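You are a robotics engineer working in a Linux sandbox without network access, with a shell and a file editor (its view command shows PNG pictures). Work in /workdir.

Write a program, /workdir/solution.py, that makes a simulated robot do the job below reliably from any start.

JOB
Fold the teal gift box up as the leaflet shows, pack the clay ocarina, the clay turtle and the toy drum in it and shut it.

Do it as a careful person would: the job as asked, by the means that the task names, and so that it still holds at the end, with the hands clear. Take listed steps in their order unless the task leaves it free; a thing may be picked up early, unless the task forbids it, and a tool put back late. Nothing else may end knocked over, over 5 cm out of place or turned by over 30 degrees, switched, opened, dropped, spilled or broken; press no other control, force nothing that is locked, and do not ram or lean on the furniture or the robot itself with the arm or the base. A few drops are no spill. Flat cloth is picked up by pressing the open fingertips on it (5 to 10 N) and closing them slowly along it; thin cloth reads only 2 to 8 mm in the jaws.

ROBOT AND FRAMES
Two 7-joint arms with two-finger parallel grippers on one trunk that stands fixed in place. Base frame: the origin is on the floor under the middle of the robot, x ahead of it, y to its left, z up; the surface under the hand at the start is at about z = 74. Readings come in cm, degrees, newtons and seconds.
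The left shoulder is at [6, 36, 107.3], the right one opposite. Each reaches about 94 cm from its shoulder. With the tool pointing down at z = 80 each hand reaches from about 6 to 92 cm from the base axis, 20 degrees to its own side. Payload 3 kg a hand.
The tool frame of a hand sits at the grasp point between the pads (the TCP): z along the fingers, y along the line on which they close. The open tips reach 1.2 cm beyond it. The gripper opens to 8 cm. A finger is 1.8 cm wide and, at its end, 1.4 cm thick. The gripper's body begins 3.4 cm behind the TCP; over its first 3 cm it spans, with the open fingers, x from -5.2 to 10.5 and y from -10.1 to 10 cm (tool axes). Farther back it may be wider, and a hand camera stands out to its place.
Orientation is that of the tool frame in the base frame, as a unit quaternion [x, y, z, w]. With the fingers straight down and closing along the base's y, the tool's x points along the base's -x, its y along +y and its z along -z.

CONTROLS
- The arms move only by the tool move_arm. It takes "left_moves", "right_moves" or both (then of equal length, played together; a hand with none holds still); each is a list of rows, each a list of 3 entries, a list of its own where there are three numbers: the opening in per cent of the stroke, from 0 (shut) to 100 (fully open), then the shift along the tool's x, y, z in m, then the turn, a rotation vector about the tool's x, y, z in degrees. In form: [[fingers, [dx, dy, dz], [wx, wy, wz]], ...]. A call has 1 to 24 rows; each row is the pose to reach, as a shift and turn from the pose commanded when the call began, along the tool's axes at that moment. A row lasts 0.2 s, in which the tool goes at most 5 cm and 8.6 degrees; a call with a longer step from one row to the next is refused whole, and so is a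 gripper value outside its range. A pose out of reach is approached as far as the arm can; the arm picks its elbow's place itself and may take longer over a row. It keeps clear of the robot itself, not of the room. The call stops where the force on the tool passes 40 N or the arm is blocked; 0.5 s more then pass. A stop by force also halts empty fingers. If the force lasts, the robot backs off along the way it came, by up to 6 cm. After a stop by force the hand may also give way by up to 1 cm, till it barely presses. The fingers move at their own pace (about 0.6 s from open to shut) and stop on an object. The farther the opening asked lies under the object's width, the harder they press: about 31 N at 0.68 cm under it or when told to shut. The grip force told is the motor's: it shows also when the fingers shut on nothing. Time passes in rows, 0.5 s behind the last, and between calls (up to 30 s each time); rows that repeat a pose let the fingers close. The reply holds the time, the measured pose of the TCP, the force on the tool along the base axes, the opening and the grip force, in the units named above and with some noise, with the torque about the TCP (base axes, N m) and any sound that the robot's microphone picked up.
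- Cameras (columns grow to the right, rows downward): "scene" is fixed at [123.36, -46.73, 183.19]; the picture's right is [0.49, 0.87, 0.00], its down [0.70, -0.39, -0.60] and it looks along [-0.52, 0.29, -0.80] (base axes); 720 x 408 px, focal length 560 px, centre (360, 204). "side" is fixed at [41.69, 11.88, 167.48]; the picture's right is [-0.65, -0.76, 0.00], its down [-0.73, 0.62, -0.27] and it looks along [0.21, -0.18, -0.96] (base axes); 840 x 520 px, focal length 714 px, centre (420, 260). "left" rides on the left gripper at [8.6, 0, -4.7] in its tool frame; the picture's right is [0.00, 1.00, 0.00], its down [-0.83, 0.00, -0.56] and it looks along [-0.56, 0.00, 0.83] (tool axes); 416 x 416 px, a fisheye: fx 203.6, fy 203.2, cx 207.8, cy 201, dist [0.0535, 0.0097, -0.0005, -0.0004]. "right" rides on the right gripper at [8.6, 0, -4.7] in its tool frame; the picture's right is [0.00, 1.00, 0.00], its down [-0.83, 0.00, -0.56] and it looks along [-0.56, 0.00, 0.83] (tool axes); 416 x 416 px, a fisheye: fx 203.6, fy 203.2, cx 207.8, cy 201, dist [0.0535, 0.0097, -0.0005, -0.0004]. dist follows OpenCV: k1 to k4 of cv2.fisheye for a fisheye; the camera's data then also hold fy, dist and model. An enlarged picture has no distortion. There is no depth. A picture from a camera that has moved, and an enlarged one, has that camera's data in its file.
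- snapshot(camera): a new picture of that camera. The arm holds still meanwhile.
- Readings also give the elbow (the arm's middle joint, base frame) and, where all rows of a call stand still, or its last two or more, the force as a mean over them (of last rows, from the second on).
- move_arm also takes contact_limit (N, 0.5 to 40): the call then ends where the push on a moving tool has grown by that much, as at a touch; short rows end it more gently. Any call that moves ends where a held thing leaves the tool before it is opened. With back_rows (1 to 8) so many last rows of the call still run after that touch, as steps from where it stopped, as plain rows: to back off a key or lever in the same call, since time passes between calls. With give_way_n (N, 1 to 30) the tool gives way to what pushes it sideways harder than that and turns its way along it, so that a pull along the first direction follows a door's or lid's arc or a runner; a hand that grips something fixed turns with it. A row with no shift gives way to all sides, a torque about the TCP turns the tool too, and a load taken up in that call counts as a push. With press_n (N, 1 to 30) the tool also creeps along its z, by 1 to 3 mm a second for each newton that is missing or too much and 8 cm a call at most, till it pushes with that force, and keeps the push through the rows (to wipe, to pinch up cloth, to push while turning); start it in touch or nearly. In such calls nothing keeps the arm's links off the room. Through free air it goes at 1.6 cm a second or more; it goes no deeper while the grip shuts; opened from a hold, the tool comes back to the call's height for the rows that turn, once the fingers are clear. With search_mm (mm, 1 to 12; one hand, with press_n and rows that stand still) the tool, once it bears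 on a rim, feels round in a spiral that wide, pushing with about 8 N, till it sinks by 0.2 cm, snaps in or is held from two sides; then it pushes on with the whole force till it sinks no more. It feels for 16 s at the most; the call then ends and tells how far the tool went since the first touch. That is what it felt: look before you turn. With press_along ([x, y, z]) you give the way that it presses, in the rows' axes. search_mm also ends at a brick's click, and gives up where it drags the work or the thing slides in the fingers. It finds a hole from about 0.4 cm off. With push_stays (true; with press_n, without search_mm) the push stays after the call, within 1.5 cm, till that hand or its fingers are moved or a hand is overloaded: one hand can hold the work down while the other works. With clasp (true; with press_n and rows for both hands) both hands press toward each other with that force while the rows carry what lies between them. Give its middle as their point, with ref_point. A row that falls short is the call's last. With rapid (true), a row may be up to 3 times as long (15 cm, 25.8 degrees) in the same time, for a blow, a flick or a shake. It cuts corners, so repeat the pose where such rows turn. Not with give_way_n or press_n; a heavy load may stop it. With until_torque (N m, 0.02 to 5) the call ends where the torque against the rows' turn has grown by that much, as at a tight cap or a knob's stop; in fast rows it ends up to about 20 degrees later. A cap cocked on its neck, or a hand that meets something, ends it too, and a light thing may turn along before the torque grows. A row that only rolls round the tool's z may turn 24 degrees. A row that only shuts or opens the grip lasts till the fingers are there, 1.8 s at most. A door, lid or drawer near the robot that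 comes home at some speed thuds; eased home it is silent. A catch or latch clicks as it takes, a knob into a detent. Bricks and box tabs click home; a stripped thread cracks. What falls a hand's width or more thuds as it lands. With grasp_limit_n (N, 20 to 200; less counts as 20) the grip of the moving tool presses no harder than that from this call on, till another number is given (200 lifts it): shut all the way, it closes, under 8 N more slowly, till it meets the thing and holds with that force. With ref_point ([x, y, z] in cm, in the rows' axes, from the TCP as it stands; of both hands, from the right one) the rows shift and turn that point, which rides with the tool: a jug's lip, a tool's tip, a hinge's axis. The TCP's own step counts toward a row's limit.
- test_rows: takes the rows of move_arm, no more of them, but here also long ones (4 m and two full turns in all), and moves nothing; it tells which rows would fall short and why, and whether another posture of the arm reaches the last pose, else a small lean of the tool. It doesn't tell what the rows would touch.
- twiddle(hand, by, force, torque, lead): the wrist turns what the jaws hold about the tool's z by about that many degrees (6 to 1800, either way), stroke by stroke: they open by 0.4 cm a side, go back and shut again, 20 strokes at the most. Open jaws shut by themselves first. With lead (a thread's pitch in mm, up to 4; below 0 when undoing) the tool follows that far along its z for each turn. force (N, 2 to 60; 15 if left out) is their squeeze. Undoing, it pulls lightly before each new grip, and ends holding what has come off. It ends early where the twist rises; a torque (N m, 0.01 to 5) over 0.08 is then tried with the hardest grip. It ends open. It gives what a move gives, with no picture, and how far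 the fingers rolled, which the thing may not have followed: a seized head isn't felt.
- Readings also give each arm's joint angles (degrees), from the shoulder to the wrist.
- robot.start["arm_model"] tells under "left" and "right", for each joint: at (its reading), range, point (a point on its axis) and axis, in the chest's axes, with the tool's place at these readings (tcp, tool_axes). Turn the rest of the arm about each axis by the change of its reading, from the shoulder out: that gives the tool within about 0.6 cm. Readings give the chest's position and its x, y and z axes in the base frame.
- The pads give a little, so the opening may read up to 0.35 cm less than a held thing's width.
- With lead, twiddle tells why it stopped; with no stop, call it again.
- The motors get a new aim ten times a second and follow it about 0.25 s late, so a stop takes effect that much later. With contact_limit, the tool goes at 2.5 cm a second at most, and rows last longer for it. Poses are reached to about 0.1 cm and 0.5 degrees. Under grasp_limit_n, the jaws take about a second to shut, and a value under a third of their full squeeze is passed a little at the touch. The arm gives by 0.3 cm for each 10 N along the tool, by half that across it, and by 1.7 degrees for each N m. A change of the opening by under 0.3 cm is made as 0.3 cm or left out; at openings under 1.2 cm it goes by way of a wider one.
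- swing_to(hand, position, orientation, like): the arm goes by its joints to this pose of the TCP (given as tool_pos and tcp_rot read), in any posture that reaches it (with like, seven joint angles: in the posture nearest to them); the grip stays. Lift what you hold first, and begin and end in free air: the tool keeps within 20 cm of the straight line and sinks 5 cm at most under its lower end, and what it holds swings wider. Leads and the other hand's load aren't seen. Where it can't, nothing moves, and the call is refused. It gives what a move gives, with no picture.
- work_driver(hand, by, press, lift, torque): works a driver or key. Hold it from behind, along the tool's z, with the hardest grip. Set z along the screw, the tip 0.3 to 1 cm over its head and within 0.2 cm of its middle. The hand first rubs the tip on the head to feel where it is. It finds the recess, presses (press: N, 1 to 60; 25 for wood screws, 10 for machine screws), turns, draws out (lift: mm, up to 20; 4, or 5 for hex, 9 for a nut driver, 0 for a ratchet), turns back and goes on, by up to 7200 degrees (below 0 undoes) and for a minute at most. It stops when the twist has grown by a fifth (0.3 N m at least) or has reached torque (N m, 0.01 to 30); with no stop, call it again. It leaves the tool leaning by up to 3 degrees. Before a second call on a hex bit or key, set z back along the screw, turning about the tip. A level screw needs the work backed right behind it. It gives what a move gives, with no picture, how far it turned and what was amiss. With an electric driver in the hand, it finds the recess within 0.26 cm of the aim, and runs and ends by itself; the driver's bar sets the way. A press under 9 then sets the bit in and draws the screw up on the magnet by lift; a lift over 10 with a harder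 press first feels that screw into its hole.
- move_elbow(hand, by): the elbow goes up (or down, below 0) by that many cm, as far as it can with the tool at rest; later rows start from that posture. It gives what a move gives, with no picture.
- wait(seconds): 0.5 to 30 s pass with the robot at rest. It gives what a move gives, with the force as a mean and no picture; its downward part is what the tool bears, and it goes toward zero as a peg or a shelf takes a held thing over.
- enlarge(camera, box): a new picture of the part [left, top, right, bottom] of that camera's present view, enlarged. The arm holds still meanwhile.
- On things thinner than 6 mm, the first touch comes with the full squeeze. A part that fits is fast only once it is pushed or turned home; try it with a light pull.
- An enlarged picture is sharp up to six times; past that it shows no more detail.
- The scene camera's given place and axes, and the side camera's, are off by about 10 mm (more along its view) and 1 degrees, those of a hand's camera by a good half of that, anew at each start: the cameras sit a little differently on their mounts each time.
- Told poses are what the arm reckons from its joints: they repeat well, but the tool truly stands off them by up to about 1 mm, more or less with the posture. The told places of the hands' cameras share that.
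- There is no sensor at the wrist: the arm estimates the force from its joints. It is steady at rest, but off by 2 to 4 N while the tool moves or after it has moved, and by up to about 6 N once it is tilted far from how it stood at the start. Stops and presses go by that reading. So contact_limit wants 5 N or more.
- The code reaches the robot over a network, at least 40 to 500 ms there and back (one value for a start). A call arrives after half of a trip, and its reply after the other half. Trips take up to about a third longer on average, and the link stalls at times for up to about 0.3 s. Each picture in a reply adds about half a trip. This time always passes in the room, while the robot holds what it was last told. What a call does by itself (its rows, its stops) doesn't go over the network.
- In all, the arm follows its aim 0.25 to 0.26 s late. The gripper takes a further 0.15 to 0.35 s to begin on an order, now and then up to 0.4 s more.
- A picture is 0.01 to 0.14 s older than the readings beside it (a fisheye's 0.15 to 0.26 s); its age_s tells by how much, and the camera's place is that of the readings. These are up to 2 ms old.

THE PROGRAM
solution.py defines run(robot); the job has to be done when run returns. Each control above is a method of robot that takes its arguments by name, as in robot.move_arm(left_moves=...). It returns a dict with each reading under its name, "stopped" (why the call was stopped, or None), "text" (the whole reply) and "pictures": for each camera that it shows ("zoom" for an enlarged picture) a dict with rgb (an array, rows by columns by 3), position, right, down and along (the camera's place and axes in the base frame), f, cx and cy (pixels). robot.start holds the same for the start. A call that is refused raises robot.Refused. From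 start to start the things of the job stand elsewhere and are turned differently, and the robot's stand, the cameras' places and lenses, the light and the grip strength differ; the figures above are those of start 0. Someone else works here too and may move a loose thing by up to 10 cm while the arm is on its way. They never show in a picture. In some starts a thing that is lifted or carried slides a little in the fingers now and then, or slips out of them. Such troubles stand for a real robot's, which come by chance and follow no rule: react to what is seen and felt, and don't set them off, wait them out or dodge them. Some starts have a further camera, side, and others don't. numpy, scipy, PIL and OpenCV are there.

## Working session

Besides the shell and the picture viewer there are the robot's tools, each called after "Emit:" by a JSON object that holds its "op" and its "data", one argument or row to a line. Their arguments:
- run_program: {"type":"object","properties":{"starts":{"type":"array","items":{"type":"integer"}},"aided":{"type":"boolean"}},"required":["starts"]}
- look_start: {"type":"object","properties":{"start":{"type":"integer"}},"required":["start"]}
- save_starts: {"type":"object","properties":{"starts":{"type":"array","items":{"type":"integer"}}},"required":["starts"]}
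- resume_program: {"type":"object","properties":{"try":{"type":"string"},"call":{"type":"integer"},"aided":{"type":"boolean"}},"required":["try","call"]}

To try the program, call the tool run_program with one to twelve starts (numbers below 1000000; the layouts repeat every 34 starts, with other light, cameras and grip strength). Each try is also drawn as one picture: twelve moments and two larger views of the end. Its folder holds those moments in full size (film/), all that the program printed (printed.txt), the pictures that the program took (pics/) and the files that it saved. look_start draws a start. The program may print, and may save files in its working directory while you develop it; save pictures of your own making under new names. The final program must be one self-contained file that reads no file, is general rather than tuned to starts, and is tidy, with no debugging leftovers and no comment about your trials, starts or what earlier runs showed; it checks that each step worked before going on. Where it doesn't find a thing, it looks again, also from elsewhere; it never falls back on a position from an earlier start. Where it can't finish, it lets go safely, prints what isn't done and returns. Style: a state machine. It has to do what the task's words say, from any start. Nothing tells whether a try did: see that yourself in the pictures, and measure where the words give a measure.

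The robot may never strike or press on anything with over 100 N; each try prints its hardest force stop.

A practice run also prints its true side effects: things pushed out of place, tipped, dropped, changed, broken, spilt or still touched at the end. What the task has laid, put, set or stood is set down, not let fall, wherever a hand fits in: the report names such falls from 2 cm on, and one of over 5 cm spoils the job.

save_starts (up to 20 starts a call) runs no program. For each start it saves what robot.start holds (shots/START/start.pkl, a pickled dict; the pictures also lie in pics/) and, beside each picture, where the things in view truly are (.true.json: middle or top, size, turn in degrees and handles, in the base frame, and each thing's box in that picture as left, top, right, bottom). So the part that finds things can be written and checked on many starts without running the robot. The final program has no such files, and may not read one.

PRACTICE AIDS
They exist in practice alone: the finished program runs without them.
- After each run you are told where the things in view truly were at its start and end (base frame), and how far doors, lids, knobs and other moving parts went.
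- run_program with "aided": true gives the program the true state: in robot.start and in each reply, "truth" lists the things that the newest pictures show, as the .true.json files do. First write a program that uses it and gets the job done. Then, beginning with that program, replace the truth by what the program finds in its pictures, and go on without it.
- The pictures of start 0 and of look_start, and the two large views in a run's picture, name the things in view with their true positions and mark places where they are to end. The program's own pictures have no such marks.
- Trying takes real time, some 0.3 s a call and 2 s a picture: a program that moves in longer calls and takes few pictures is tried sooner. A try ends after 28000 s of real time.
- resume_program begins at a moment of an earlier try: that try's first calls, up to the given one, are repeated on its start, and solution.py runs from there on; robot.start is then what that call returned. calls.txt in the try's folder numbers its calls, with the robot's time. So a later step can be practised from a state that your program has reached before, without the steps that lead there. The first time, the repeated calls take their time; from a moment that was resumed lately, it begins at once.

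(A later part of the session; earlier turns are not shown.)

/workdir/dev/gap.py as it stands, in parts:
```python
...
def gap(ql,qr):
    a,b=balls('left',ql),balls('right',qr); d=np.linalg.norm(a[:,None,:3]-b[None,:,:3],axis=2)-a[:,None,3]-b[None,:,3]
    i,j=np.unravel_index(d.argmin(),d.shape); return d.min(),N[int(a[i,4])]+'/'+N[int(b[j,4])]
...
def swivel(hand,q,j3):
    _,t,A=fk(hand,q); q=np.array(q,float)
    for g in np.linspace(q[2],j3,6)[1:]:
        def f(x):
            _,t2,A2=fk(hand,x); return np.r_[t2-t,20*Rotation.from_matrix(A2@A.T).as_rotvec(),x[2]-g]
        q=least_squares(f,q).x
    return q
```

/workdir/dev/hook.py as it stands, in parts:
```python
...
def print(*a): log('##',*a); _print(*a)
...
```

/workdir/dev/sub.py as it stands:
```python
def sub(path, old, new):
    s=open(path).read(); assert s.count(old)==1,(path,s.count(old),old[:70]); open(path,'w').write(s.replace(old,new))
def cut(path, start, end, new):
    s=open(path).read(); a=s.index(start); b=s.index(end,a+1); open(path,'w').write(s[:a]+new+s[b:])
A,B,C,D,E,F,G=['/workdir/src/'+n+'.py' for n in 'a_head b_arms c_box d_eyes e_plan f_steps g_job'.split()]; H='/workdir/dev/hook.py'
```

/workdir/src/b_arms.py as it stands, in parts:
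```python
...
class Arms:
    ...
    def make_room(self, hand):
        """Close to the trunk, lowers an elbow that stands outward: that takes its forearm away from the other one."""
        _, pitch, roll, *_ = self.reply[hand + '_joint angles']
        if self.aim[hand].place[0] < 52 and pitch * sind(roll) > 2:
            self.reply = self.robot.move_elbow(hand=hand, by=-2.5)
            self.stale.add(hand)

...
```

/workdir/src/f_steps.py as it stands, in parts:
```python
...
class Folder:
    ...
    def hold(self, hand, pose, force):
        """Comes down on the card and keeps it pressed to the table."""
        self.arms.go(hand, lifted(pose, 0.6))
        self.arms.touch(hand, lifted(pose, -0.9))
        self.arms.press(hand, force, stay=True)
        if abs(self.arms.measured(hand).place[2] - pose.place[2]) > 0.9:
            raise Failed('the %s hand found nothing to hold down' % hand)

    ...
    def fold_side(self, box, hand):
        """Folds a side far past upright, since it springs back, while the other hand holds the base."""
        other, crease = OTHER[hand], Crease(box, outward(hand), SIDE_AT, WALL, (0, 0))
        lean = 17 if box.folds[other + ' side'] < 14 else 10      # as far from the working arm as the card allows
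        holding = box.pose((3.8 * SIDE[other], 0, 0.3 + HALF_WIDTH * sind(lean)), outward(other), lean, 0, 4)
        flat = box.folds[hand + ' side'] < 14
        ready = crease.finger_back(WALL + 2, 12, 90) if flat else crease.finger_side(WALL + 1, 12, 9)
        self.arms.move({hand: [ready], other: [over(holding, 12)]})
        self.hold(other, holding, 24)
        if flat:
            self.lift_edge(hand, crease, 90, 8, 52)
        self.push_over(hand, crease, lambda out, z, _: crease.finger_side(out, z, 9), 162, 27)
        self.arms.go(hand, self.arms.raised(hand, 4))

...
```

Emit:
{"op": "run_program", "data": {
  "starts": [218,220,231],
  "aided": true
}}

```text
start 218: the program ran to its end; ended at 957 s after 406 calls; force stops 1, the hardest at 40 N; side effects: none; picture: runs/119_start218/film.png
truly, at the start (base frame, cm): teal gift box middle [65.2, -20.1, 74.1], turned 82.0 degrees; clay ocarina middle [85.2, -8.9, 75.1], turned 157.0 degrees; teal gift box inside top [65.1, -20.1, 74.3], turned 82.0 degrees; clay turtle middle [74.4, 0.4, 75.1], turned -6.0 degrees; toy drum middle [56.7, 1.0, 75.1], turned -29.0 degrees; leaflet middle [68.0, 18.8, 87.3], turned -3.0 degrees; teal gift box right lid wing middle [47.5, -8.3, 74.1], turned to 0.0 degrees (shut 90.0, open 0.0); teal gift box right back ear middle [57.1, -8.6, 74.1], turned to 0.0 degrees (shut 90.0, open 0.0); teal gift box left back ear middle [54.2, -28.8, 74.1], turned to 0.0 degrees (shut 90.0, open 0.0); teal gift box left lid wing middle [44.9, -26.4, 74.1], turned to 0.0 degrees (shut 90.0, open 0.0); teal gift box back wall middle [55.6, -18.7, 74.1], turned to -0.0 degrees (shut 90.0, open 0.0); teal gift box lid middle [46.5, -17.4, 74.1], turned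 to 0.0 degrees (shut 90.0, open 0.0); teal gift box left side middle [63.8, -30.2, 74.1], turned to -0.0 degrees (shut 90.0, open 0.0); teal gift box right side middle [66.7, -10.0, 74.1], turned to -0.0 degrees (shut 90.0, open 0.0); teal gift box lid flap middle [37.9, -16.1, 74.1], turned to 0.0 degrees (shut 90.0, open 0.0); teal gift box left front ear middle [73.4, -31.6, 74.1], turned to -0.0 degrees (shut 90.0, open 0.0)
truly, at the end (base frame, cm): teal gift box middle [57.3, -6.4, 74.1], turned 89.0 degrees; clay ocarina middle [55.8, -9.8, 75.4], turned -95.0 degrees; teal gift box inside top [57.1, -6.4, 74.3], turned 89.0 degrees; clay turtle middle [55.7, -4.4, 75.4], turned -87.0 degrees; toy drum middle [60.3, -6.2, 75.4], turned 66.0 degrees; leaflet middle [68.0, 18.8, 87.3], turned -3.0 degrees; teal gift box right lid wing middle [56.9, 0.7, 77.0], turned to 92.7 degrees (shut 90.0, open 0.0); teal gift box right side middle [57.4, 1.2, 76.7], turned to 91.0 degrees (shut 90.0, open 0.0); teal gift box left lid wing middle [56.7, -13.5, 77.0], turned to 92.7 degrees (shut 90.0, open 0.0); teal gift box left side middle [57.2, -14.1, 76.7], turned to 90.7 degrees (shut 90.0, open 0.0); teal gift box lid middle [56.6, -6.4, 78.9], turned to 94.9 degrees (shut 90.0, open 0.0); teal gift box right back ear middle [50.5, -1.6, 76.7], turned to 89.5 degrees (shut 90.0, open 0.0); teal gift box wall top middle [64.2, -6.5, 79.3], turned to 81.3 degrees (shut 90.0, open 0.0); teal gift box left back ear middle [50.4, -11.1, 76.7], turned to 89.5 degrees (shut 90.0, open 0.0); teal gift box right front ear middle [64.2, -1.8, 76.7], turned to 89.6 degrees (shut 90.0, open 0.0); teal gift box left front ear middle [64.1, -11.2, 76.7], turned to 89.6 degrees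 (shut 90.0, open 0.0)
truly, parts that move: teal gift box right lid wing turns from 90 (shut) to 0 (open) degrees: 0 at the start, 0 to 172 on the way, 92.7 at the end; teal gift box right back ear turns from 90 (shut) to 0 (open) degrees: 0 at the start, -45.9 to 163.3 on the way, 89.5 at the end; teal gift box left back ear turns from 90 (shut) to 0 (open) degrees: 0 at the start, -50.4 to 166.4 on the way, 89.5 at the end; teal gift box left lid wing turns from 90 (shut) to 0 (open) degrees: 0 at the start, 0 to 171.3 on the way, 92.7 at the end; teal gift box back wall turns from 90 (shut) to 0 (open) degrees: -0 at the start, -0.2 to 90.5 on the way, 86.6 at the end; teal gift box lid turns from 90 (shut) to 0 (open) degrees: 0 at the start, -1.2 to 94.9 on the way, 94.9 at the end; teal gift box left side turns from 90 (shut) to 0 (open) degrees: -0 at the start, -0 to 153.4 on the way, 90.7 at the end; teal gift box right side turns from 90 (shut) to 0 (open) degrees: -0 at the start, -0 to 152.1 on the way, 91 at the end
Trouble with wings: stopped in row 6 (left hand): the force on the tool passed its limit at 40 N (the readings are from after the stop); the commanded pose is now the measured one
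The box is folded, packed and shut.

start 220: the program ran to its end; ended at 872 s after 388 calls; force stops 0; side effects: none; picture: runs/119_start220/film.png
truly, at the start (base frame, cm): teal gift box middle [50.6, -23.1, 74.1], turned 113.0 degrees; clay ocarina middle [37.1, -7.8, 75.1], turned -92.0 degrees; teal gift box inside top [50.4, -23.1, 74.3], turned 113.0 degrees; clay turtle middle [64.5, 0.2, 75.1], turned -125.0 degrees; toy drum middle [72.4, -2.3, 75.1], turned -1.0 degrees; leaflet middle [50.8, 18.4, 87.3], turned -6.0 degrees; teal gift box left back ear middle [45.6, -36.2, 74.1], turned to 0.0 degrees (shut 90.0, open 0.0); teal gift box left lid wing middle [36.4, -39.0, 74.1], turned to 0.0 degrees (shut 90.0, open 0.0); teal gift box back wall middle [41.6, -26.9, 74.1], turned to -0.0 degrees (shut 90.0, open 0.0); teal gift box lid middle [33.1, -30.4, 74.1], turned to -0.0 degrees (shut 90.0, open 0.0); teal gift box left side middle [54.6, -32.5, 74.1], turned to -0.0 degrees (shut 90.0, open 0.0); teal gift box lid flap middle [25.1, -33.8, 74.1], turned to 0.0 degrees (shut 90.0, open 0.0); teal gift box right lid wing middle [29.3, -22.2, 74.1], turned to 0.0 degrees (shut 90.0, open 0.0); teal gift box right back ear middle [37.7, -17.4, 74.1], turned to 0.0 degrees (shut 90.0, open 0.0); teal gift box right side middle [46.6, -13.6, 74.1], turned to -0.0 degrees (shut 90.0, open 0.0); teal gift box left front ear middle [63.5, -28.6, 74.1], turned to -0.0 degrees (shut 90.0, open 0.0)
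truly, at the end (base frame, cm): teal gift box middle [57.2, -7.4, 74.1], turned 89.0 degrees; clay ocarina middle [53.3, -4.9, 75.4], turned -20.0 degrees; teal gift box inside top [57.0, -7.4, 74.3], turned 89.0 degrees; clay turtle middle [58.8, -6.3, 75.4], turned 176.0 degrees; toy drum middle [57.8, -10.8, 75.4], turned -63.0 degrees; leaflet middle [50.8, 18.4, 87.3], turned -6.0 degrees; teal gift box left lid wing middle [56.6, -14.5, 77.1], turned to 92.9 degrees (shut 90.0, open 0.0); teal gift box right lid wing middle [56.8, -0.2, 77.1], turned to 91.4 degrees (shut 90.0, open 0.0); teal gift box left side middle [57.1, -15.1, 76.7], turned to 90.0 degrees (shut 90.0, open 0.0); teal gift box right side middle [57.2, 0.2, 76.7], turned to 90.0 degrees (shut 90.0, open 0.0); teal gift box lid middle [56.4, -7.4, 79.0], turned to 94.4 degrees (shut 90.0, open 0.0); teal gift box right back ear middle [50.4, -2.5, 76.7], turned to 89.5 degrees (shut 90.0, open 0.0); teal gift box left back ear middle [50.3, -12.1, 76.7], turned to 89.5 degrees (shut 90.0, open 0.0); teal gift box wall top middle [64.0, -7.5, 79.3], turned to 85.4 degrees (shut 90.0, open 0.0); teal gift box left front ear middle [63.9, -12.2, 76.7], turned to 89.6 degrees (shut 90.0, open 0.0); teal gift box right front ear middle [64.0, -2.8, 76.7], turned to 89.6 degrees (shut 90.0, open 0.0)
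truly, parts that move: teal gift box left back ear turns from 90 (shut) to 0 (open) degrees: 0 at the start, -44.1 to 164.1 on the way, 89.5 at the end; teal gift box left lid wing turns from 90 (shut) to 0 (open) degrees: 0 at the start, 0 to 172 on the way, 92.9 at the end; teal gift box back wall turns from 90 (shut) to 0 (open) degrees: -0 at the start, -1 to 90.5 on the way, 87.7 at the end; teal gift box lid turns from 90 (shut) to 0 (open) degrees: -0 at the start, -0.7 to 94.4 on the way, 94.4 at the end; teal gift box left side turns from 90 (shut) to 0 (open) degrees: -0 at the start, -0 to 151.6 on the way, 90 at the end; teal gift box lid flap turns from 90 (shut) to 0 (open) degrees: 0 at the start, 0 to 113 on the way, 85.3 at the end; teal gift box right lid wing turns from 90 (shut) to 0 (open) degrees: 0 at the start, 0 to 170.8 on the way, 91.4 at the end; teal gift box right back ear turns from 90 (shut) to 0 (open) degrees: 0 at the start, -34.7 to 161.7 on the way, 89.5 at the end
The box is folded, packed and shut.

start 231: the program ran to its end; ended at 895 s after 375 calls; force stops 0; side effects: none; picture: runs/119_start231/film.png
truly, at the start (base frame, cm): teal gift box middle [56.4, -21.0, 74.1], turned -93.0 degrees; clay ocarina middle [74.5, -1.1, 75.1], turned -73.0 degrees; teal gift box inside top [56.5, -21.1, 74.3], turned -93.0 degrees; clay turtle middle [60.9, 2.7, 75.1], turned 28.0 degrees; toy drum middle [50.7, 5.1, 75.1], turned 118.0 degrees; leaflet middle [56.3, 19.8, 87.3], turned 0.0 degrees; teal gift box right front ear middle [46.2, -30.8, 74.1], turned to -0.0 degrees (shut 90.0, open 0.0); teal gift box right side middle [55.9, -31.3, 74.1], turned to -0.0 degrees (shut 90.0, open 0.0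); teal gift box front wall middle [46.6, -20.6, 74.1], turned to -0.0 degrees (shut 90.0, open 0.0); teal gift box wall top middle [43.8, -20.5, 74.1], turned to -0.0 degrees (shut 90.0, open 0.0); teal gift box inner wall middle [40.9, -20.3, 74.1], turned to 0.0 degrees (shut 90.0, open 0.0); teal gift box right back ear middle [65.6, -31.7, 74.1], turned to 0.0 degrees (shut 90.0, open 0.0); teal gift box back wall middle [66.1, -21.5, 74.1], turned to -0.0 degrees (shut 90.0, open 0.0); teal gift box left front ear middle [47.1, -10.4, 74.1], turned to -0.0 degrees (shut 90.0, open 0.0); teal gift box left side middle [56.8, -10.8, 74.1], turned to -0.0 degrees (shut 90.0, open 0.0); teal gift box right lid wing middle [75.2, -31.0, 74.1], turned to 0.0 degrees (shut 90.0, open 0.0)
truly, at the end (base frame, cm): teal gift box middle [56.6, -7.3, 74.1], turned 89.0 degrees; clay ocarina middle [55.1, -4.4, 75.4], turned -96.0 degrees; teal gift box inside top [56.4, -7.3, 74.3], turned 89.0 degrees; clay turtle middle [55.2, -9.9, 75.4], turned 69.0 degrees; toy drum middle [59.7, -8.4, 75.4], turned -175.0 degrees; leaflet middle [56.3, 19.8, 87.3], turned 0.0 degrees; teal gift box right lid wing middle [56.2, -0.2, 77.0], turned to 92.5 degrees (shut 90.0, open 0.0); teal gift box left lid wing middle [56.0, -14.4, 77.0], turned to 92.4 degrees (shut 90.0, open 0.0); teal gift box right side middle [56.7, 0.3, 76.7], turned to 89.8 degrees (shut 90.0, open 0.0); teal gift box left side middle [56.5, -14.9, 76.7], turned to 91.1 degrees (shut 90.0, open 0.0); teal gift box lid middle [55.9, -7.3, 78.9], turned to 95.1 degrees (shut 90.0, open 0.0); teal gift box right back ear middle [49.8, -2.4, 76.7], turned to 89.5 degrees (shut 90.0, open 0.0); teal gift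 box wall top middle [63.5, -7.4, 79.3], turned to 88.3 degrees (shut 90.0, open 0.0); teal gift box left back ear middle [49.7, -11.9, 76.6], turned to 89.5 degrees (shut 90.0, open 0.0); teal gift box right front ear middle [63.5, -2.7, 76.7], turned to 89.6 degrees (shut 90.0, open 0.0); teal gift box left front ear middle [63.4, -12.1, 76.6], turned to 89.6 degrees (shut 90.0, open 0.0)
truly, parts that move: teal gift box right front ear turns from 90 (shut) to 0 (open) degrees: -0 at the start, -44 to 161.1 on the way, 89.6 at the end; teal gift box right side turns from 90 (shut) to 0 (open) degrees: -0 at the start, -0 to 151.5 on the way, 89.8 at the end; teal gift box front wall turns from 90 (shut) to 0 (open) degrees: -0 at the start, -0 to 90.6 on the way, 89.4 at the end; teal gift box wall top turns from 90 (shut) to 0 (open) degrees: -0 at the start, -0 to 98.3 on the way, 88.3 at the end; teal gift box inner wall turns from 90 (shut) to 0 (open) degrees: 0 at the start, -2.2 to 107.3 on the way, 90.9 at the end; teal gift box right back ear turns from 90 (shut) to 0 (open) degrees: 0 at the start, -43.9 to 162.7 on the way, 89.5 at the end; teal gift box back wall turns from 90 (shut) to 0 (open) degrees: -0 at the start, -0.2 to 90.5 on the way, 86.6 at the end; teal gift box left front ear turns from 90 (shut) to 0 (open) degrees: -0 at the start, -46.3 to 161.4 on the way, 89.6 at the end
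The box is folded, packed and shut.
```

```bash
cd /workdir; cp dev/final_v3.py solution.py; python3 dev/gap.py 118 119 120; grep -c leant runs/11[89]*/log.txt;  sed -n 1,22p runs/118_start185/log.txt | cut -c1-220
```

```text
118_start185 sides 1.0 #68 push_over bulge/bulge | back wall 2.1 #194 lift_edge wrist/bulge | wings 1.2 #277 push_over bulge/bulge
119_start218 sides 2.5 #70 push_over bulge/bulge | front wall 2.6 #142 raise_front wrist/bulge | inner wall 2.1 #155 tuck_front wrist/bulge | back wall 2.9 #216 raise_back wrist/bulge
119_start220 sides 2.6 #65 push_over bulge/bulge | front wall 1.9 #137 raise_front wrist/bulge | inner wall 2.7 #150 tuck_front wrist/bulge | back wall 1.8 #227 raise_back wrist/strut
119_start231 sides 1.0 #60 push_over bulge/bulge | back wall 2.1 #189 lift_edge wrist/bulge | wings 2.0 #274 push_over bulge/bulge
runs/118_start185/log.txt:0
runs/119_start218/log.txt:0
runs/119_start220/log.txt:0
runs/119_start231/log.txt:0
STATE sides call 32 t51
  33 t54 fold_side/send  L(3.87 0.04 11.94|1 1 1|4.0) R(-15.99 -0.07 12.02|-0 0 1|0.0)  q [35.1, 29.3, 14.0, 114.3, 10.4, 25.4, -52.1] [-12.1, 1.4, 15.1, 152.2, -1.0, 26.7, -176.6]
  34 t57 hold/send  L(3.89 0.04 1.11|1 1 0|4.0)  q [35.4, 43.2, 13.7, 110.9, 9.0, 15.3, -53.6] [-12.1, 1.4, 15.1, 152.2, -1.0, 26.7, -176.5]
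  35 t58 touch/send*  L(3.85 0.10 0.51|1 -0 1|4.0)  q [35.5, 44.1, 13.6, 110.3, 8.8, 14.9, -53.6] [-12.1, 1.4, 15.1, 152.2, -1.0, 26.7, -176.5]
  36 t60 press/send  L(3.84 0.11 0.47|7 -5 24|4.0)  q [35.3, 44.3, 13.8, 110.3, 8.7, 14.4, -53.6] [-12.1, 1.4, 15.1, 152.2, -1.0, 26.7, -176.5]
  37 t63 lift_edge/send  R(-15.06 -0.14 1.54|0 -1 1|0.0)  q [35.3, 44.3, 13.8, 110.3, 8.7, 14.5, -53.7] [-6.5, 21.0, 7.6, 149.2, -15.7, 10.5, -164.3]
  38 t64 touch/send  R(-14.93 -0.14 0.33|0 -1 1|0.0)  q [35.3, 44.3, 13.8, 110.3, 8.7, 14.4, -53.7] [-5.1, 23.4, 6.2, 148.5, -16.8, 8.9, -163.2]
  39 t67 touch/send  R(-14.91 -0.14 -0.19|2 -1 1|0.0)  q [35.3, 44.3, 13.8, 110.3, 8.7, 14.4, -53.7] [-4.6, 24.4, 5.6, 148.1, -17.3, 8.2, -162.8]
  40 t68 lift_edge/send  R(-14.82 -0.13 0.03|2 -0 0|0.0)  q [35.3, 44.3, 13.8, 110.3, 8.7, 14.4, -53.7] [-4.7, 23.9, 5.9, 148.2, -17.2, 8.5, -162.8]
  41 t69 touch/send*  R(-14.19 -0.15 0.07|-1 -0 0|0.0)  q [35.3, 44.3, 13.8, 110.3, 8.7, 14.4, -53.7] [-3.9, 23.9, 5.9, 148.2, -17.2, 8.6, -161.8]
  42 t70 lift_edge/send  R(-14.16 -0.14 0.02|-7 -4 3|0.0)  q [35.3, 44.3, 13.8, 110.3, 8.7, 14.4, -53.7] [-3.7, 24.0, 5.8, 148.0, -17.3, 8.8, -161.6]
  43 t74 lift_edge/send  R(-12.28 0.00 3.63|-5 -3 3|0.0) rs=50 q [35.4, 44.3, 13.7, 110.3, 8.7, 14.4, -53.5] [-39.1, 23.2, 39.4, 150.3, 1.1, 12.2, -183.4]
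  44 t76 lift_edge/send  R(-15.13 0.06 1.95|1 -1 1|0.0) rs=21 q [35.3, 44.3, 13.7, 110.3, 8.7, 14.4, -53.5] [-30.4, 23.4, 27.9, 149.5, -5.5, 10.6, -179.4]
  45 t79 push_over/send  R(-13.49 -0.06 0.51|1 -1 0|0.0)  q [35.3, 44.3, 13.8, 110.2, 8.7, 14.4, -53.5] [-6.1, 23.4, 12.6, 148.0, 23.8, 9.4, -108.5]
  46 t84 push_over/send  R(-5.90 -0.01 2.98|-1 -1 4|0.0) rs=134 q [35.3, 44.4, 13.8, 110.2, 8.7, 14.4, -53.6] [3.5, 19.8, 12.6, 147.7, 21.5, 11.6, -96.0]
  47 t88 push_over/send  R(-5.09 0.01 1.93|-5 -3 13|0.0) rbe=-50 rs=153 rfe=-50 q [35.3, 44.4, 13.8, 110.2, 8.7, 14.4, -53.6] [-5.4, 23.0, 19.7, 147.4, 7.1, 9.0, -84.6]
  48 t90 push_over/send  R(-10.03 -0.02 3.82|1 -0 0|0.0) rbe=-25 rs=82 rfe=-25 q [35.3, 44.4, 13.8, 110.2, 8.7, 14.4, -53.6] [-14.3, 18.5, 22.5, 149.9, 8.5, 12.3, -91.7]
  49 t92 fold_side/send  R(-10.12 0.06 7.81|1 -0 1|0.0)  q [35.3, 44.4, 13.8, 110.2, 8.6, 14.4, -53.6] [-17.5, 10.9, 26.4, 150.8, 12.2, 18.8, -93.5]
  50 t94 rise/send  L(7.71 0.08 14.73|0 1 -0|4.0) R(-13.97 0.09 23.29|0 -1 0|0.0)  q [28.1, 22.6, 18.3, 120.7, 10.8, 26.2, -54.5] [-20.6, -15.2, 23.8, 147.7, 20.2, 48.0, -101.8]
     resync left 1.28 0.0
  51 t96 views_from/send  L(15.03 5.90 28.07|0 1 -0|8.0) R(-14.98 6.07 27.88|1 -0 0|8.0)  q [28.1, 13.8, 11.7, 106.5, -3.5, 60.1, -48.4] [-23.5, -9.1, 27.0, 134.1, 4.8, 54.2, -90.1]
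LOOK 53 (48.2 -17.6 270.3) mis 0.038 cpu 0.2 err -0.15 0.05 0.3 ls=-1/0 rs=80/82
```

```bash
cd /workdir/dev; python3 - <<'E'
from gap import *
np.set_printoptions(precision=1,suppress=True)
for r,ns in (('118_start185',(46,47,55,57,68,69,276,277,278)),('119_start231',(39,40,60,61,274)),('119_start218',(70,))):
  for l in open('/workdir/runs/%s/log.txt'%r):
    m=re.search(r' q (\[.*?\]) (\[.*?\])',l)
    if m and int(l.split()[0]) in ns:
        L,R=eval(m[1]),eval(m[2]); print(r[-3:],l.strip()[:60],L,R,'%.1f %s'%gap(L,R),'| L+12 %.1f R+12 %.1f'%(gap(swivel('left',L,L[2]+12),R)[0],gap(L,swivel('right',R,R[2]+12))[0]))
E
grep -n -B8 -A1 '^## Trouble' ../runs/119_start218/log.txt | cut -c1-220
```

```text
185 46 t84 push_over/send  R(-5.90 -0.01 2.98|-1 -1 4|0.0) rs=13 [35.3, 44.4, 13.8, 110.2, 8.7, 14.4, -53.6] [3.5, 19.8, 12.6, 147.7, 21.5, 11.6, -96.0] 1.5 bulge/bulge | L+12 4.6 R+12 3.0
185 47 t88 push_over/send  R(-5.09 0.01 1.93|-5 -3 13|0.0) rbe=- [35.3, 44.4, 13.8, 110.2, 8.7, 14.4, -53.6] [-5.4, 23.0, 19.7, 147.4, 7.1, 9.0, -84.6] 1.2 bulge/bulge | L+12 5.7 R+12 5.6
185 55 t102 hold/send  R(-3.85 -0.01 0.99|1 0 1|4.0)  q [21.9, 2 [21.9, 20.9, 19.8, 124.2, -12.1, 36.6, -129.2] [-7.0, 25.7, 21.6, 146.3, 3.6, 7.9, -81.3] 10.3 wrist/bulge | L+12 10.3 R+12 14.8
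185 57 t105 press/send  R(-3.86 0.05 0.38|2 -5 24|3.9)  q [21.9, [21.9, 20.9, 19.8, 124.2, -12.1, 36.6, -129.3] [-5.9, 26.8, 20.4, 146.0, 3.0, 6.7, -80.8] 10.5 wrist/bulge | L+12 10.5 R+12 14.8
185 68 t131 push_over/send  L(5.58 0.09 2.92|4 0 1|0.0) box -0.3 [40.5, 39.3, 7.5, 110.8, 2.9, 23.7, -45.9] [-5.7, 26.8, 20.2, 145.8, 2.9, 6.7, -80.6] 1.0 bulge/bulge | L+12 3.4 R+12 5.0
185 69 t134 push_over/send  L(4.75 0.09 1.90|12 -3 13|0.0) box - [36.8, 41.9, 11.5, 108.8, -3.8, 23.4, -41.1] [-5.7, 26.9, 20.2, 145.8, 2.9, 6.7, -80.6] 1.1 bulge/bulge | L+12 3.6 R+12 4.0
185 276 t575 push_over/send  R(-5.54 20.25 1.99|0 1 4|0.0) box - [22.0, 73.5, 28.1, 54.2, -26.1, 53.8, -46.7] [-11.1, 43.6, 21.6, 107.5, -12.0, 30.4, -73.0] 1.9 bulge/bulge | L+12 2.8 R+12 3.8
185 277 t578 push_over/send  R(-4.93 20.23 0.64|2 0 5|0.0) box - [22.0, 73.5, 28.1, 54.2, -26.1, 53.8, -46.7] [-10.1, 45.4, 21.1, 106.5, -12.5, 29.5, -72.4] 1.2 bulge/bulge | L+12 2.1 R+12 3.3
185 278 t580 push_over/send  R(-9.04 20.14 3.16|1 -0 1|0.0) box  [22.0, 73.5, 28.0, 54.2, -26.1, 53.8, -46.7] [-15.1, 41.3, 22.4, 109.4, -11.3, 31.4, -76.4] 5.1 bulge/bulge | L+12 6.0 R+12 6.8
231 39 t84 push_over/send  R(-5.16 0.01 2.04|-5 -3 16|0.0) rfe=- [36.3, 44.0, 13.2, 110.9, 11.0, 13.6, -54.5] [-6.8, 22.8, 21.0, 147.9, 8.2, 9.1, -86.3] 1.3 bulge/bulge | L+12 6.0 R+12 5.5
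231 40 t86 push_over/send  R(-10.15 -0.01 3.86|-1 0 0|0.0) rfe=- [36.3, 44.0, 13.2, 110.9, 11.0, 13.6, -54.5] [-15.8, 18.4, 23.8, 150.2, 9.7, 12.2, -93.5] 5.7 bulge/bulge | L+12 9.0 R+12 7.9
231 60 t131 push_over/send  L(5.60 0.02 3.07|3 -0 4|0.0) ls=134  [41.8, 38.7, 6.5, 111.7, 4.4, 23.1, -46.5] [-6.6, 26.8, 21.2, 146.3, 3.7, 6.4, -82.1] 1.0 bulge/bulge | L+12 3.4 R+12 5.1
231 61 t135 push_over/send  L(4.77 0.03 2.02|9 -5 13|0.0) lfe=-4 [37.3, 41.3, 11.2, 109.7, -3.5, 22.8, -40.8] [-6.5, 26.9, 21.1, 146.3, 3.7, 6.3, -82.0] 1.2 bulge/bulge | L+12 3.7 R+12 4.1
231 274 t654 push_over/send  R(-4.99 20.23 0.64|0 1 5|0.0) box - [19.2, 72.0, 30.5, 58.6, -29.1, 52.2, -45.8] [-11.3, 45.6, 22.9, 107.2, -15.1, 29.0, -69.5] 2.0 bulge/bulge | L+12 3.0 R+12 4.2
218 70 t154 push_over/send  L(4.97 -0.04 2.00|8 6 14|0.0) box -0 [24.8, 54.3, 20.6, 87.3, -16.1, 35.4, -40.2] [-11.2, 35.8, 21.3, 126.9, -9.4, 18.4, -75.3] 2.5 bulge/bulge | L+12 4.3 R+12 4.4
264-  234 t562 swing left elbow [10.2, 22.8, 25.1, 146.0, -13.6, 8.5, -44.1] [-13.7, 31.1, 43.0, 142.2, -52.0, 16.0, -16.0]  
265-  235 t566 fold_wing/send  L(14.91 20.14 4.05|-2 0 3|0.0) box 0.0 0.8 t27  q [9.2, 23.2, 27.0, 141.3, -30.7, 20.5, 62.8] [-12.6, 29.6, 29.6, 147.0, -56.8, 9.0, -19.6]
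266-  236 t567 lift_edge/send  L(13.82 20.17 1.46|0 2 1|0.0) box 0.0 0.8 t27  q [13.8, 27.9, 22.7, 138.5, -34.5, 18.5, 66.6] [-12.6, 29.6, 29.6, 147.0, -56.8, 9.0, -19.6]
267-  237 t569 touch/send  L(13.67 20.16 0.37|0 1 0|0.0) box 0.0 0.8 t27  q [15.5, 29.7, 20.8, 137.6, -35.9, 17.5, 67.8] [-12.6, 29.6, 29.6, 147.0, -56.8, 9.0, -19.6]
268-  238 t572 touch/send*  L(13.63 20.16 0.00|-2 1 0|0.0) box 0.0 0.8 t27  q [16.1, 30.3, 20.3, 137.3, -36.3, 17.1, 68.2] [-12.6, 29.6, 29.5, 147.0, -56.8, 9.0, -19.6]
269-  239 t573 lift_edge/send  L(13.49 20.18 0.00|-2 0 0|0.0) box 0.0 0.8 t27  q [16.2, 30.4, 20.3, 137.2, -36.3, 17.2, 68.3] [-12.6, 29.6, 29.6, 147.0, -56.8, 9.0, -19.6]
270-FULL "time_s: 575.2\nleft_tool_pos: [40.97, 3.46, 75.24]\nleft_tcp_rot: [0.005, 1.0, 0.0, 0.0]\nleft_contact_force: [-1.4, -1.5, 1.1]\nleft_torque: [0.22, -0.08, 0.01]\nleft_opening: 0.21\nleft_grasp_force: 0.2\nleft
271-  240 t575 touch/send*  L(13.02 20.23 -0.01|-2 1 1|0.2) box -0.2 0.7 t26  q [16.7, 30.6, 20.4, 136.7, -36.1, 17.5, 68.6] [-12.6, 29.4, 29.6, 147.2, -56.7, 9.1, -19.6] stopped in row 6 (left hand): the force on the to
272:## Trouble with wings: stopped in row 6 (left hand): the force on the tool passed its limit at 40 N (the readings are from after the stop); the commanded pose is now the measured one
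273-  241 t577 free/send  L(13.01 20.24 2.95|1 0 1|0.0) box -0.2 0.7 t26  q [13.2, 26.0, 24.8, 138.6, -31.7, 20.5, 65.2] [-12.7, 29.5, 29.7, 147.1, -56.7, 9.0, -19.6]
```

```bash
cd /workdir; PYTHONPATH=dev python3 - <<'E'
from sub import *
sub(F,'''        self.hold(other, holding, 24)
        if flat:''','''        self.arms.make_room(other)
        self.hold(other, holding, 24)
        if flat:''')
E
awk '{printf "%s:%.1f%s ", $1, $2-p, ($4=="move_arm"?"":substr($4,1,1)); p=$2; if($4=="enlarge" && q=="enlarge") printf "\n"; q=$4}' runs/115_start194/calls.txt | sed -n 8,20p; echo; grep -A45 'STATE front wall' runs/116_start194/log.txt | head -62 | cut -c1-130
```

```text
80:4.9 81:2.8 82:3.5 83:1.6 84:3.5 85:5.7 86:1.6 87:3.1 88:3.3 89:5.7 90:1.4 91:3.1 92:1.6 93:2.6 94:1.8 95:3.6 96:0.4e 97:0.6e 
98:3.8 99:2.8 100:3.2 101:1.5 102:3.6 103:5.7 104:1.8 105:3.1 106:3.3 107:5.6 108:1.3 109:3.1 110:2.0 111:2.5 112:2.5 113:3.7 114:0.5e 115:0.6e 
116:4.0 117:3.1 118:1.8 119:1.8 120:2.6 121:3.3 122:1.7 123:2.9 124:1.1 125:1.9 126:1.1 127:1.7 128:1.0 129:4.5 130:1.7 131:2.3 132:1.5 133:1.5 134:1.6 135:4.0 136:1.6s 137:0.4e 138:0.5e 
139:4.0 140:3.1 141:1.8 142:1.7 143:2.7 144:3.4 145:1.9 146:2.6 147:1.1 148:1.8 149:1.1 150:2.2 151:1.1 152:4.6 153:1.7 154:2.0 155:1.5 156:1.5 157:1.7 158:3.9 159:1.7s 160:0.5e 161:0.6e 
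162:4.1 163:3.1 164:2.1 165:1.7 166:2.6 167:3.3 168:2.0 169:2.8 170:1.1 171:2.3 172:1.1 173:1.4 174:1.2 175:1.8 176:1.2 177:4.4 178:1.8 179:2.1 180:1.7 181:1.6 182:1.6 183:3.9 184:2.5s 185:0.4e 186:0.6e 
187:4.0 188:3.1 189:1.9 190:1.7 191:2.8 192:3.4 193:2.0 194:2.8 195:1.1 196:2.4 197:1.1 198:1.1 199:4.5 200:1.7 201:2.0 202:5.5 203:2.1 204:1.9 205:3.9 206:2.1s 207:0.4e 208:0.6e 
209:4.0 210:3.1 211:1.9 212:1.7 213:4.5 214:4.7 215:1.6 216:5.7 217:1.9 218:3.3 219:2.5 220:4.7 221:0.5e 222:0.6e 
223:3.8 224:4.3 225:1.7 226:5.5 227:1.7 228:1.8 229:5.7 230:4.1 231:3.1 232:1.9 233:2.5 234:1.4 235:2.2 236:2.3 237:3.3 238:1.6 239:1.6 240:4.5 241:0.4e 242:0.7e 
243:3.3 244:5.1 245:2.9 246:3.4 247:1.7 248:1.5 249:3.7 250:1.7s 251:0.4e 252:0.6e 
253:2.1s 254:1.6s 255:4.1 256:1.1 257:2.0 258:1.7 259:4.8 260:2.5 261:1.9 262:2.9 263:1.1 264:2.2 265:1.1 266:1.1 267:4.1 268:1.5 269:1.7 270:4.1 271:2.1 272:2.4 273:1.8 274:1.3 275:2.7 276:1.9s 277:1.6s 278:0.4e 279:0.6e 
280:3.9 281:2.1 282:1.8 283:1.7 284:5.3 285:2.7 286:2.3 287:5.7 288:4.9 289:1.5 290:5.8 291:5.3 292:5.8 293:2.3 294:1.3 295:1.5 296:3.8 297:0.4e 298:0.5e 
299:2.7s 300:1.7s 301:4.4 302:1.2 303:1.6 304:1.7 305:4.3 306:3.3 307:2.0 308:1.9 309:3.0 310:1.4 311:2.6 312:1.1 313:1.1 314:4.2 315:1.5 316:3.9 317:5.7 318:1.1 319:3.7 320:2.6 321:2.7 322:4.0 323:1.9 324:2.3 325:1.5s 326:0.4e 327:0.6e 
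328:2.8s 329:1.7s 330:4.3 331:1.2 332:1.9 333:1.7 334:3.3 335:3.3 336:2.0 337:1.9 338:2.9 339:1.1 340:2.6 341:1.1 342:1.2 343:1.1 344:4.1 345:1.5 346:3.9 347:5.8 348:1.1 349:3.7 350:2.6 351:2.0 352:3.8 353:1.3 354:2.1 355:0.4e 356:0.6e 

STATE front wall call 115 t273
  116 t278 hold_lid_flat/send  R(-2.69 16.46 14.08|3 -2 -0|0.0) box -0.1 0.3 t0 
  117 t282 hold/send  R(-2.73 16.44 1.55|1 -2 1|0.0) box -0.1 0.3 t0 
  118 t284 touch/send*  R(-2.69 16.53 0.82|1 -2 1|0.0) box -0.1 0.4 t0  q [11.0, 4.6, 20.8, 119.0, -2.2, 56.6, -56.6] [-6.9, 56.5,
  119 t285 press/send  R(-2.71 16.54 0.58|-0 -10 23|0.0) box -0.1 0.4 t0 
  120 t288 curl_front/send  L(0.05 -20.05 13.93|0 -1 1|0.3) box -0.1 0.4 t0 
  121 t292 lift_edge/send  L(0.04 -20.05 1.46|-1 -0 2|0.0) box -0.1 0.4 t0 
  122 t294 touch/send  L(0.10 -19.80 0.23|-1 -1 1|0.0) box -0.1 0.4 t0  q [40.7, 31.0, 18.1, 134.1, -31.8, 18.6, -2.7] [-6.8, 56.8
  123 t296 touch/send*  L(0.13 -19.92 -0.05|-0 -1 1|0.0) box -0.1 0.4 t0  q [41.0, 31.4, 17.8, 134.0, -32.1, 18.3, -2.4] [-6.8, 56
  124 t298 lift_edge/send  L(-0.05 -19.75 0.02|-1 -1 1|0.0) box -0.1 0.4 t0 
  125 t300 touch/send*  L(-0.02 -18.91 -0.03|1 -2 0|0.0) box -0.1 0.4 t0  q [40.1, 31.9, 17.9, 133.0, -31.8, 18.9, -3.6] [-6.7, 56
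  126 t301 lift_edge/send  L(0.02 -18.79 -0.02|-0 -6 0|0.0) box -0.1 0.5 t0 
  127 t306 lift_edge/send  L(-0.04 -17.01 3.77|2 -8 2|0.0) box -0.1 0.7 t0 fw=4 wt=25 iw=15
  128 t307 lift_edge/send  L(0.02 -19.85 1.93|-1 0 1|0.0) box -0.1 0.7 t0 fw=-0 wt=8 iw=0
  129 t309 curl_front/send  L(-0.04 -19.04 0.16|4 -7 10|0.0) box -0.1 0.7 t0 
  130 t315 curl_front/send  L(-0.10 -12.86 4.45|0 -1 1|0.0) box -0.1 0.7 t0 
  131 t317 curl_front/send  L(-0.01 -17.39 3.05|0 -0 2|0.0) box -0.1 0.7 t0 
  132 t319 rise/send  L(3.75 -17.42 18.45|0 -1 1|0.0) R(-6.66 16.41 15.00|1 0 -0|0.0) box -0.3 0.4 t0 
     resync right 1.01 0.0
  133 t323 views_from/send  L(14.81 6.68 28.04|-0 -2 1|8.0) R(-14.92 6.72 28.02|1 -2 -2|8.0) box -0.3 0.4 t0 
  134 t324 swing left [37.5, 4.9, -6.6, 118.3, 0.4, 56.5, -58.5] [20.1, 5.1, 11.0, 118.1, -1.4, 57.1, -57.4] 
LOOK 136 (48.0 -8.2 270.8) mis 0.030 cpu 0.3 err -0.07 0.32 0.8 ls=81/74 rs=83/82 fw=-1/-0 wt=13/8 iw=-4/0
TOYS oca(29.4 11.3)e0.4 tur(29.5 18.6)e1.0 dru(32.0 1.8)e0.5
STATE front wall call 136 t324
  137 t329 hold_lid_flat/send  R(-2.73 16.55 14.05|0 -1 -2|0.0) box -0.1 0.3 t0 
  138 t332 hold/send  R(-2.73 16.56 1.47|-1 -2 -1|0.0) box -0.1 0.3 t0 
  139 t334 touch/send*  R(-2.74 16.63 0.83|0 -1 0|0.0) box -0.1 0.3 t0  q [20.2, 5.1, 11.0, 118.0, -1.4, 57.1, -57.4] [-7.7, 56.7,
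  140 t336 press/send  R(-2.72 16.62 0.59|-2 -6 22|0.0) box -0.1 0.3 t0 
  141 t339 curl_front/send  L(0.02 -20.09 14.06|-0 -2 0|0.3) box -0.1 0.3 t0 
  142 t342 lift_edge/send  L(0.04 -20.14 1.53|-0 -1 1|0.0) box -0.1 0.3 t0 
  143 t344 touch/send  L(0.00 -19.88 0.33|-1 -2 1|0.0) box -0.1 0.3 t0  q [45.9, 30.2, 14.0, 134.3, -23.8, 17.7, -8.2] [-7.5, 56.9
  144 t347 touch/send*  L(-0.02 -19.95 -0.06|0 -1 4|0.0) box -0.1 0.3 t0  q [46.3, 30.8, 13.6, 134.1, -24.1, 17.3, -7.9] [-7.5, 56
  145 t348 lift_edge/send  L(0.02 -19.76 -0.04|-0 -1 1|0.0) box -0.1 0.3 t0 
  146 t351 touch/send*  L(0.07 -18.79 -0.04|-0 -3 1|0.0) box -0.1 0.4 t0  q [45.0, 31.2, 13.8, 133.3, -24.0, 17.8, -9.3] [-7.5, 57
  147 t352 lift_edge/send  L(0.04 -18.68 -0.04|1 -6 0|0.0) box -0.1 0.4 t0 
  148 t357 lift_edge/send  L(-0.04 -16.84 3.66|0 -5 1|0.0) box -0.1 0.4 t0 fw=10 wt=24 iw=12
  149 t358 lift_edge/send  L(-0.05 -19.72 1.85|0 -0 1|0.0) box -0.1 0.4 t0 fw=0 wt=9 iw=1
  150 t360 curl_front/send  L(0.08 -18.88 0.14|2 -5 7|0.0) box -0.1 0.4 t0 
  151 t366 curl_front/send  L(-0.05 -12.78 4.56|-2 -4 3|0.0) box -0.1 0.4 t0 fw=4 wt=83 iw=12
  152 t368 curl_front/send  L(0.05 -17.31 3.11|0 -0 1|0.0) box -0.1 0.4 t0 fw=1 wt=40 iw=1
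  153 t370 rise/send  L(3.89 -17.19 18.44|-1 -0 -0|0.0) R(-6.63 16.41 14.90|2 -1 -1|0.0) box 0.0 0.4 t0 
     resync right 1.12 0.0
  154 t374 views_from/send  L(14.96 6.73 27.98|-1 -1 1|8.0) R(-14.96 6.77 28.06|1 1 -1|8.0) box 0.0 0.4 t0 
  155 t376 swing left [45.6, 5.5, -15.0, 117.7, 1.8, 57.0, -59.5] [17.9, 5.4, 13.4, 117.8, -1.4, 57.0, -57.2] 
  156 t377 swing right [-20.6, -5.5, 34.8, 129.7, 3.7, 55.0, -79.0] [-7.1, -5.0, 21.7, 130.0, 2.1, 54.7, -77.4] 
LOOK 158 (48.1 -8.1 270.0) mis 0.032 cpu 0.2 err -0.05 0.30 -0.0 ls=81/74 rs=84/82 fw=1/1 wt=33/40 iw=11/1
TOYS oca(29.5 10.8)e0.4 tur(29.7 18.1)e1.0 dru(31.9 1.0)e0.6
STATE front wall call 158 t377
  159 t382 hold_lid_flat/send  R(-2.89 16.58 14.03|2 -2 -0|0.0) box -0.1 0.3 t0 
  160 t385 hold/send  R(-2.78 16.50 1.43|2 0 0|0.0) box -0.1 0.3 t0 
  161 t387 touch/send*  R(-2.78 16.52 0.82|1 -2 1|0.0) box -0.1 0.3 t0  q [18.0, 5.4, 13.3, 117.8, -1.4, 57.0, -57.2] [-2.3, 53.9,
  162 t389 press/send  R(-2.77 16.62 0.59|-2 -10 22|0.0) box -0.1 0.4 t0 
  163 t393 raise_front/send  L(0.13 -13.99 2.18|0 -1 0|8.0) box -0.1 0.4 t0 
  164 t398 raise_front/send  L(0.10 -12.76 2.36|-1 -1 0|1.0) box -0.1 0.5 t2 fw=4 wt=56 iw=7
  165 t400 grip/send  L(0.07 -12.15 2.48|-2 10 -0|0.3) box -0.1 0.5 t2 wt=64 iw=19
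  166 t406 raise_front/send  L(0.07 -8.30 7.17|-0 -6 0|0.3) box -0.1 0.5 t4 fw=64 wt=34 iw=2 bw=4
  167 t408 raise_front/send  L(0.05 -7.06 7.40|-1 -5 1|0.3) box -0.1 0.5 t3 fw=78 wt=24 iw=0
  168 t411 raise_front/send  L(0.11 -11.14 14.04|-1 -1 -1|8.0) box -0.1 0.5 t0 fw=37 wt=37 iw=5 bw=-0
  169 t413 rise/send  L(3.89 -11.03 29.44|-1 -1 0|8.0) R(-6.77 16.53 14.93|1 0 -1|0.0) box -0.2 0.4 t0 
     resync right 1.11 0.0
  170 t416 views_from/send  L(15.07 9.01 27.89|0 -1 1|8.0) R(-15.03 9.06 28.00|1 -1 -1|8.0) box -0.2 0.4 t0 
LOOK 172 (48.2 -8.3 269.7) mis 0.032 cpu 0.3 err -0.02 0.31 0.7 ls=80/74 rs=83/82 fw=38/37 wt=40/37 iw=1/5
```

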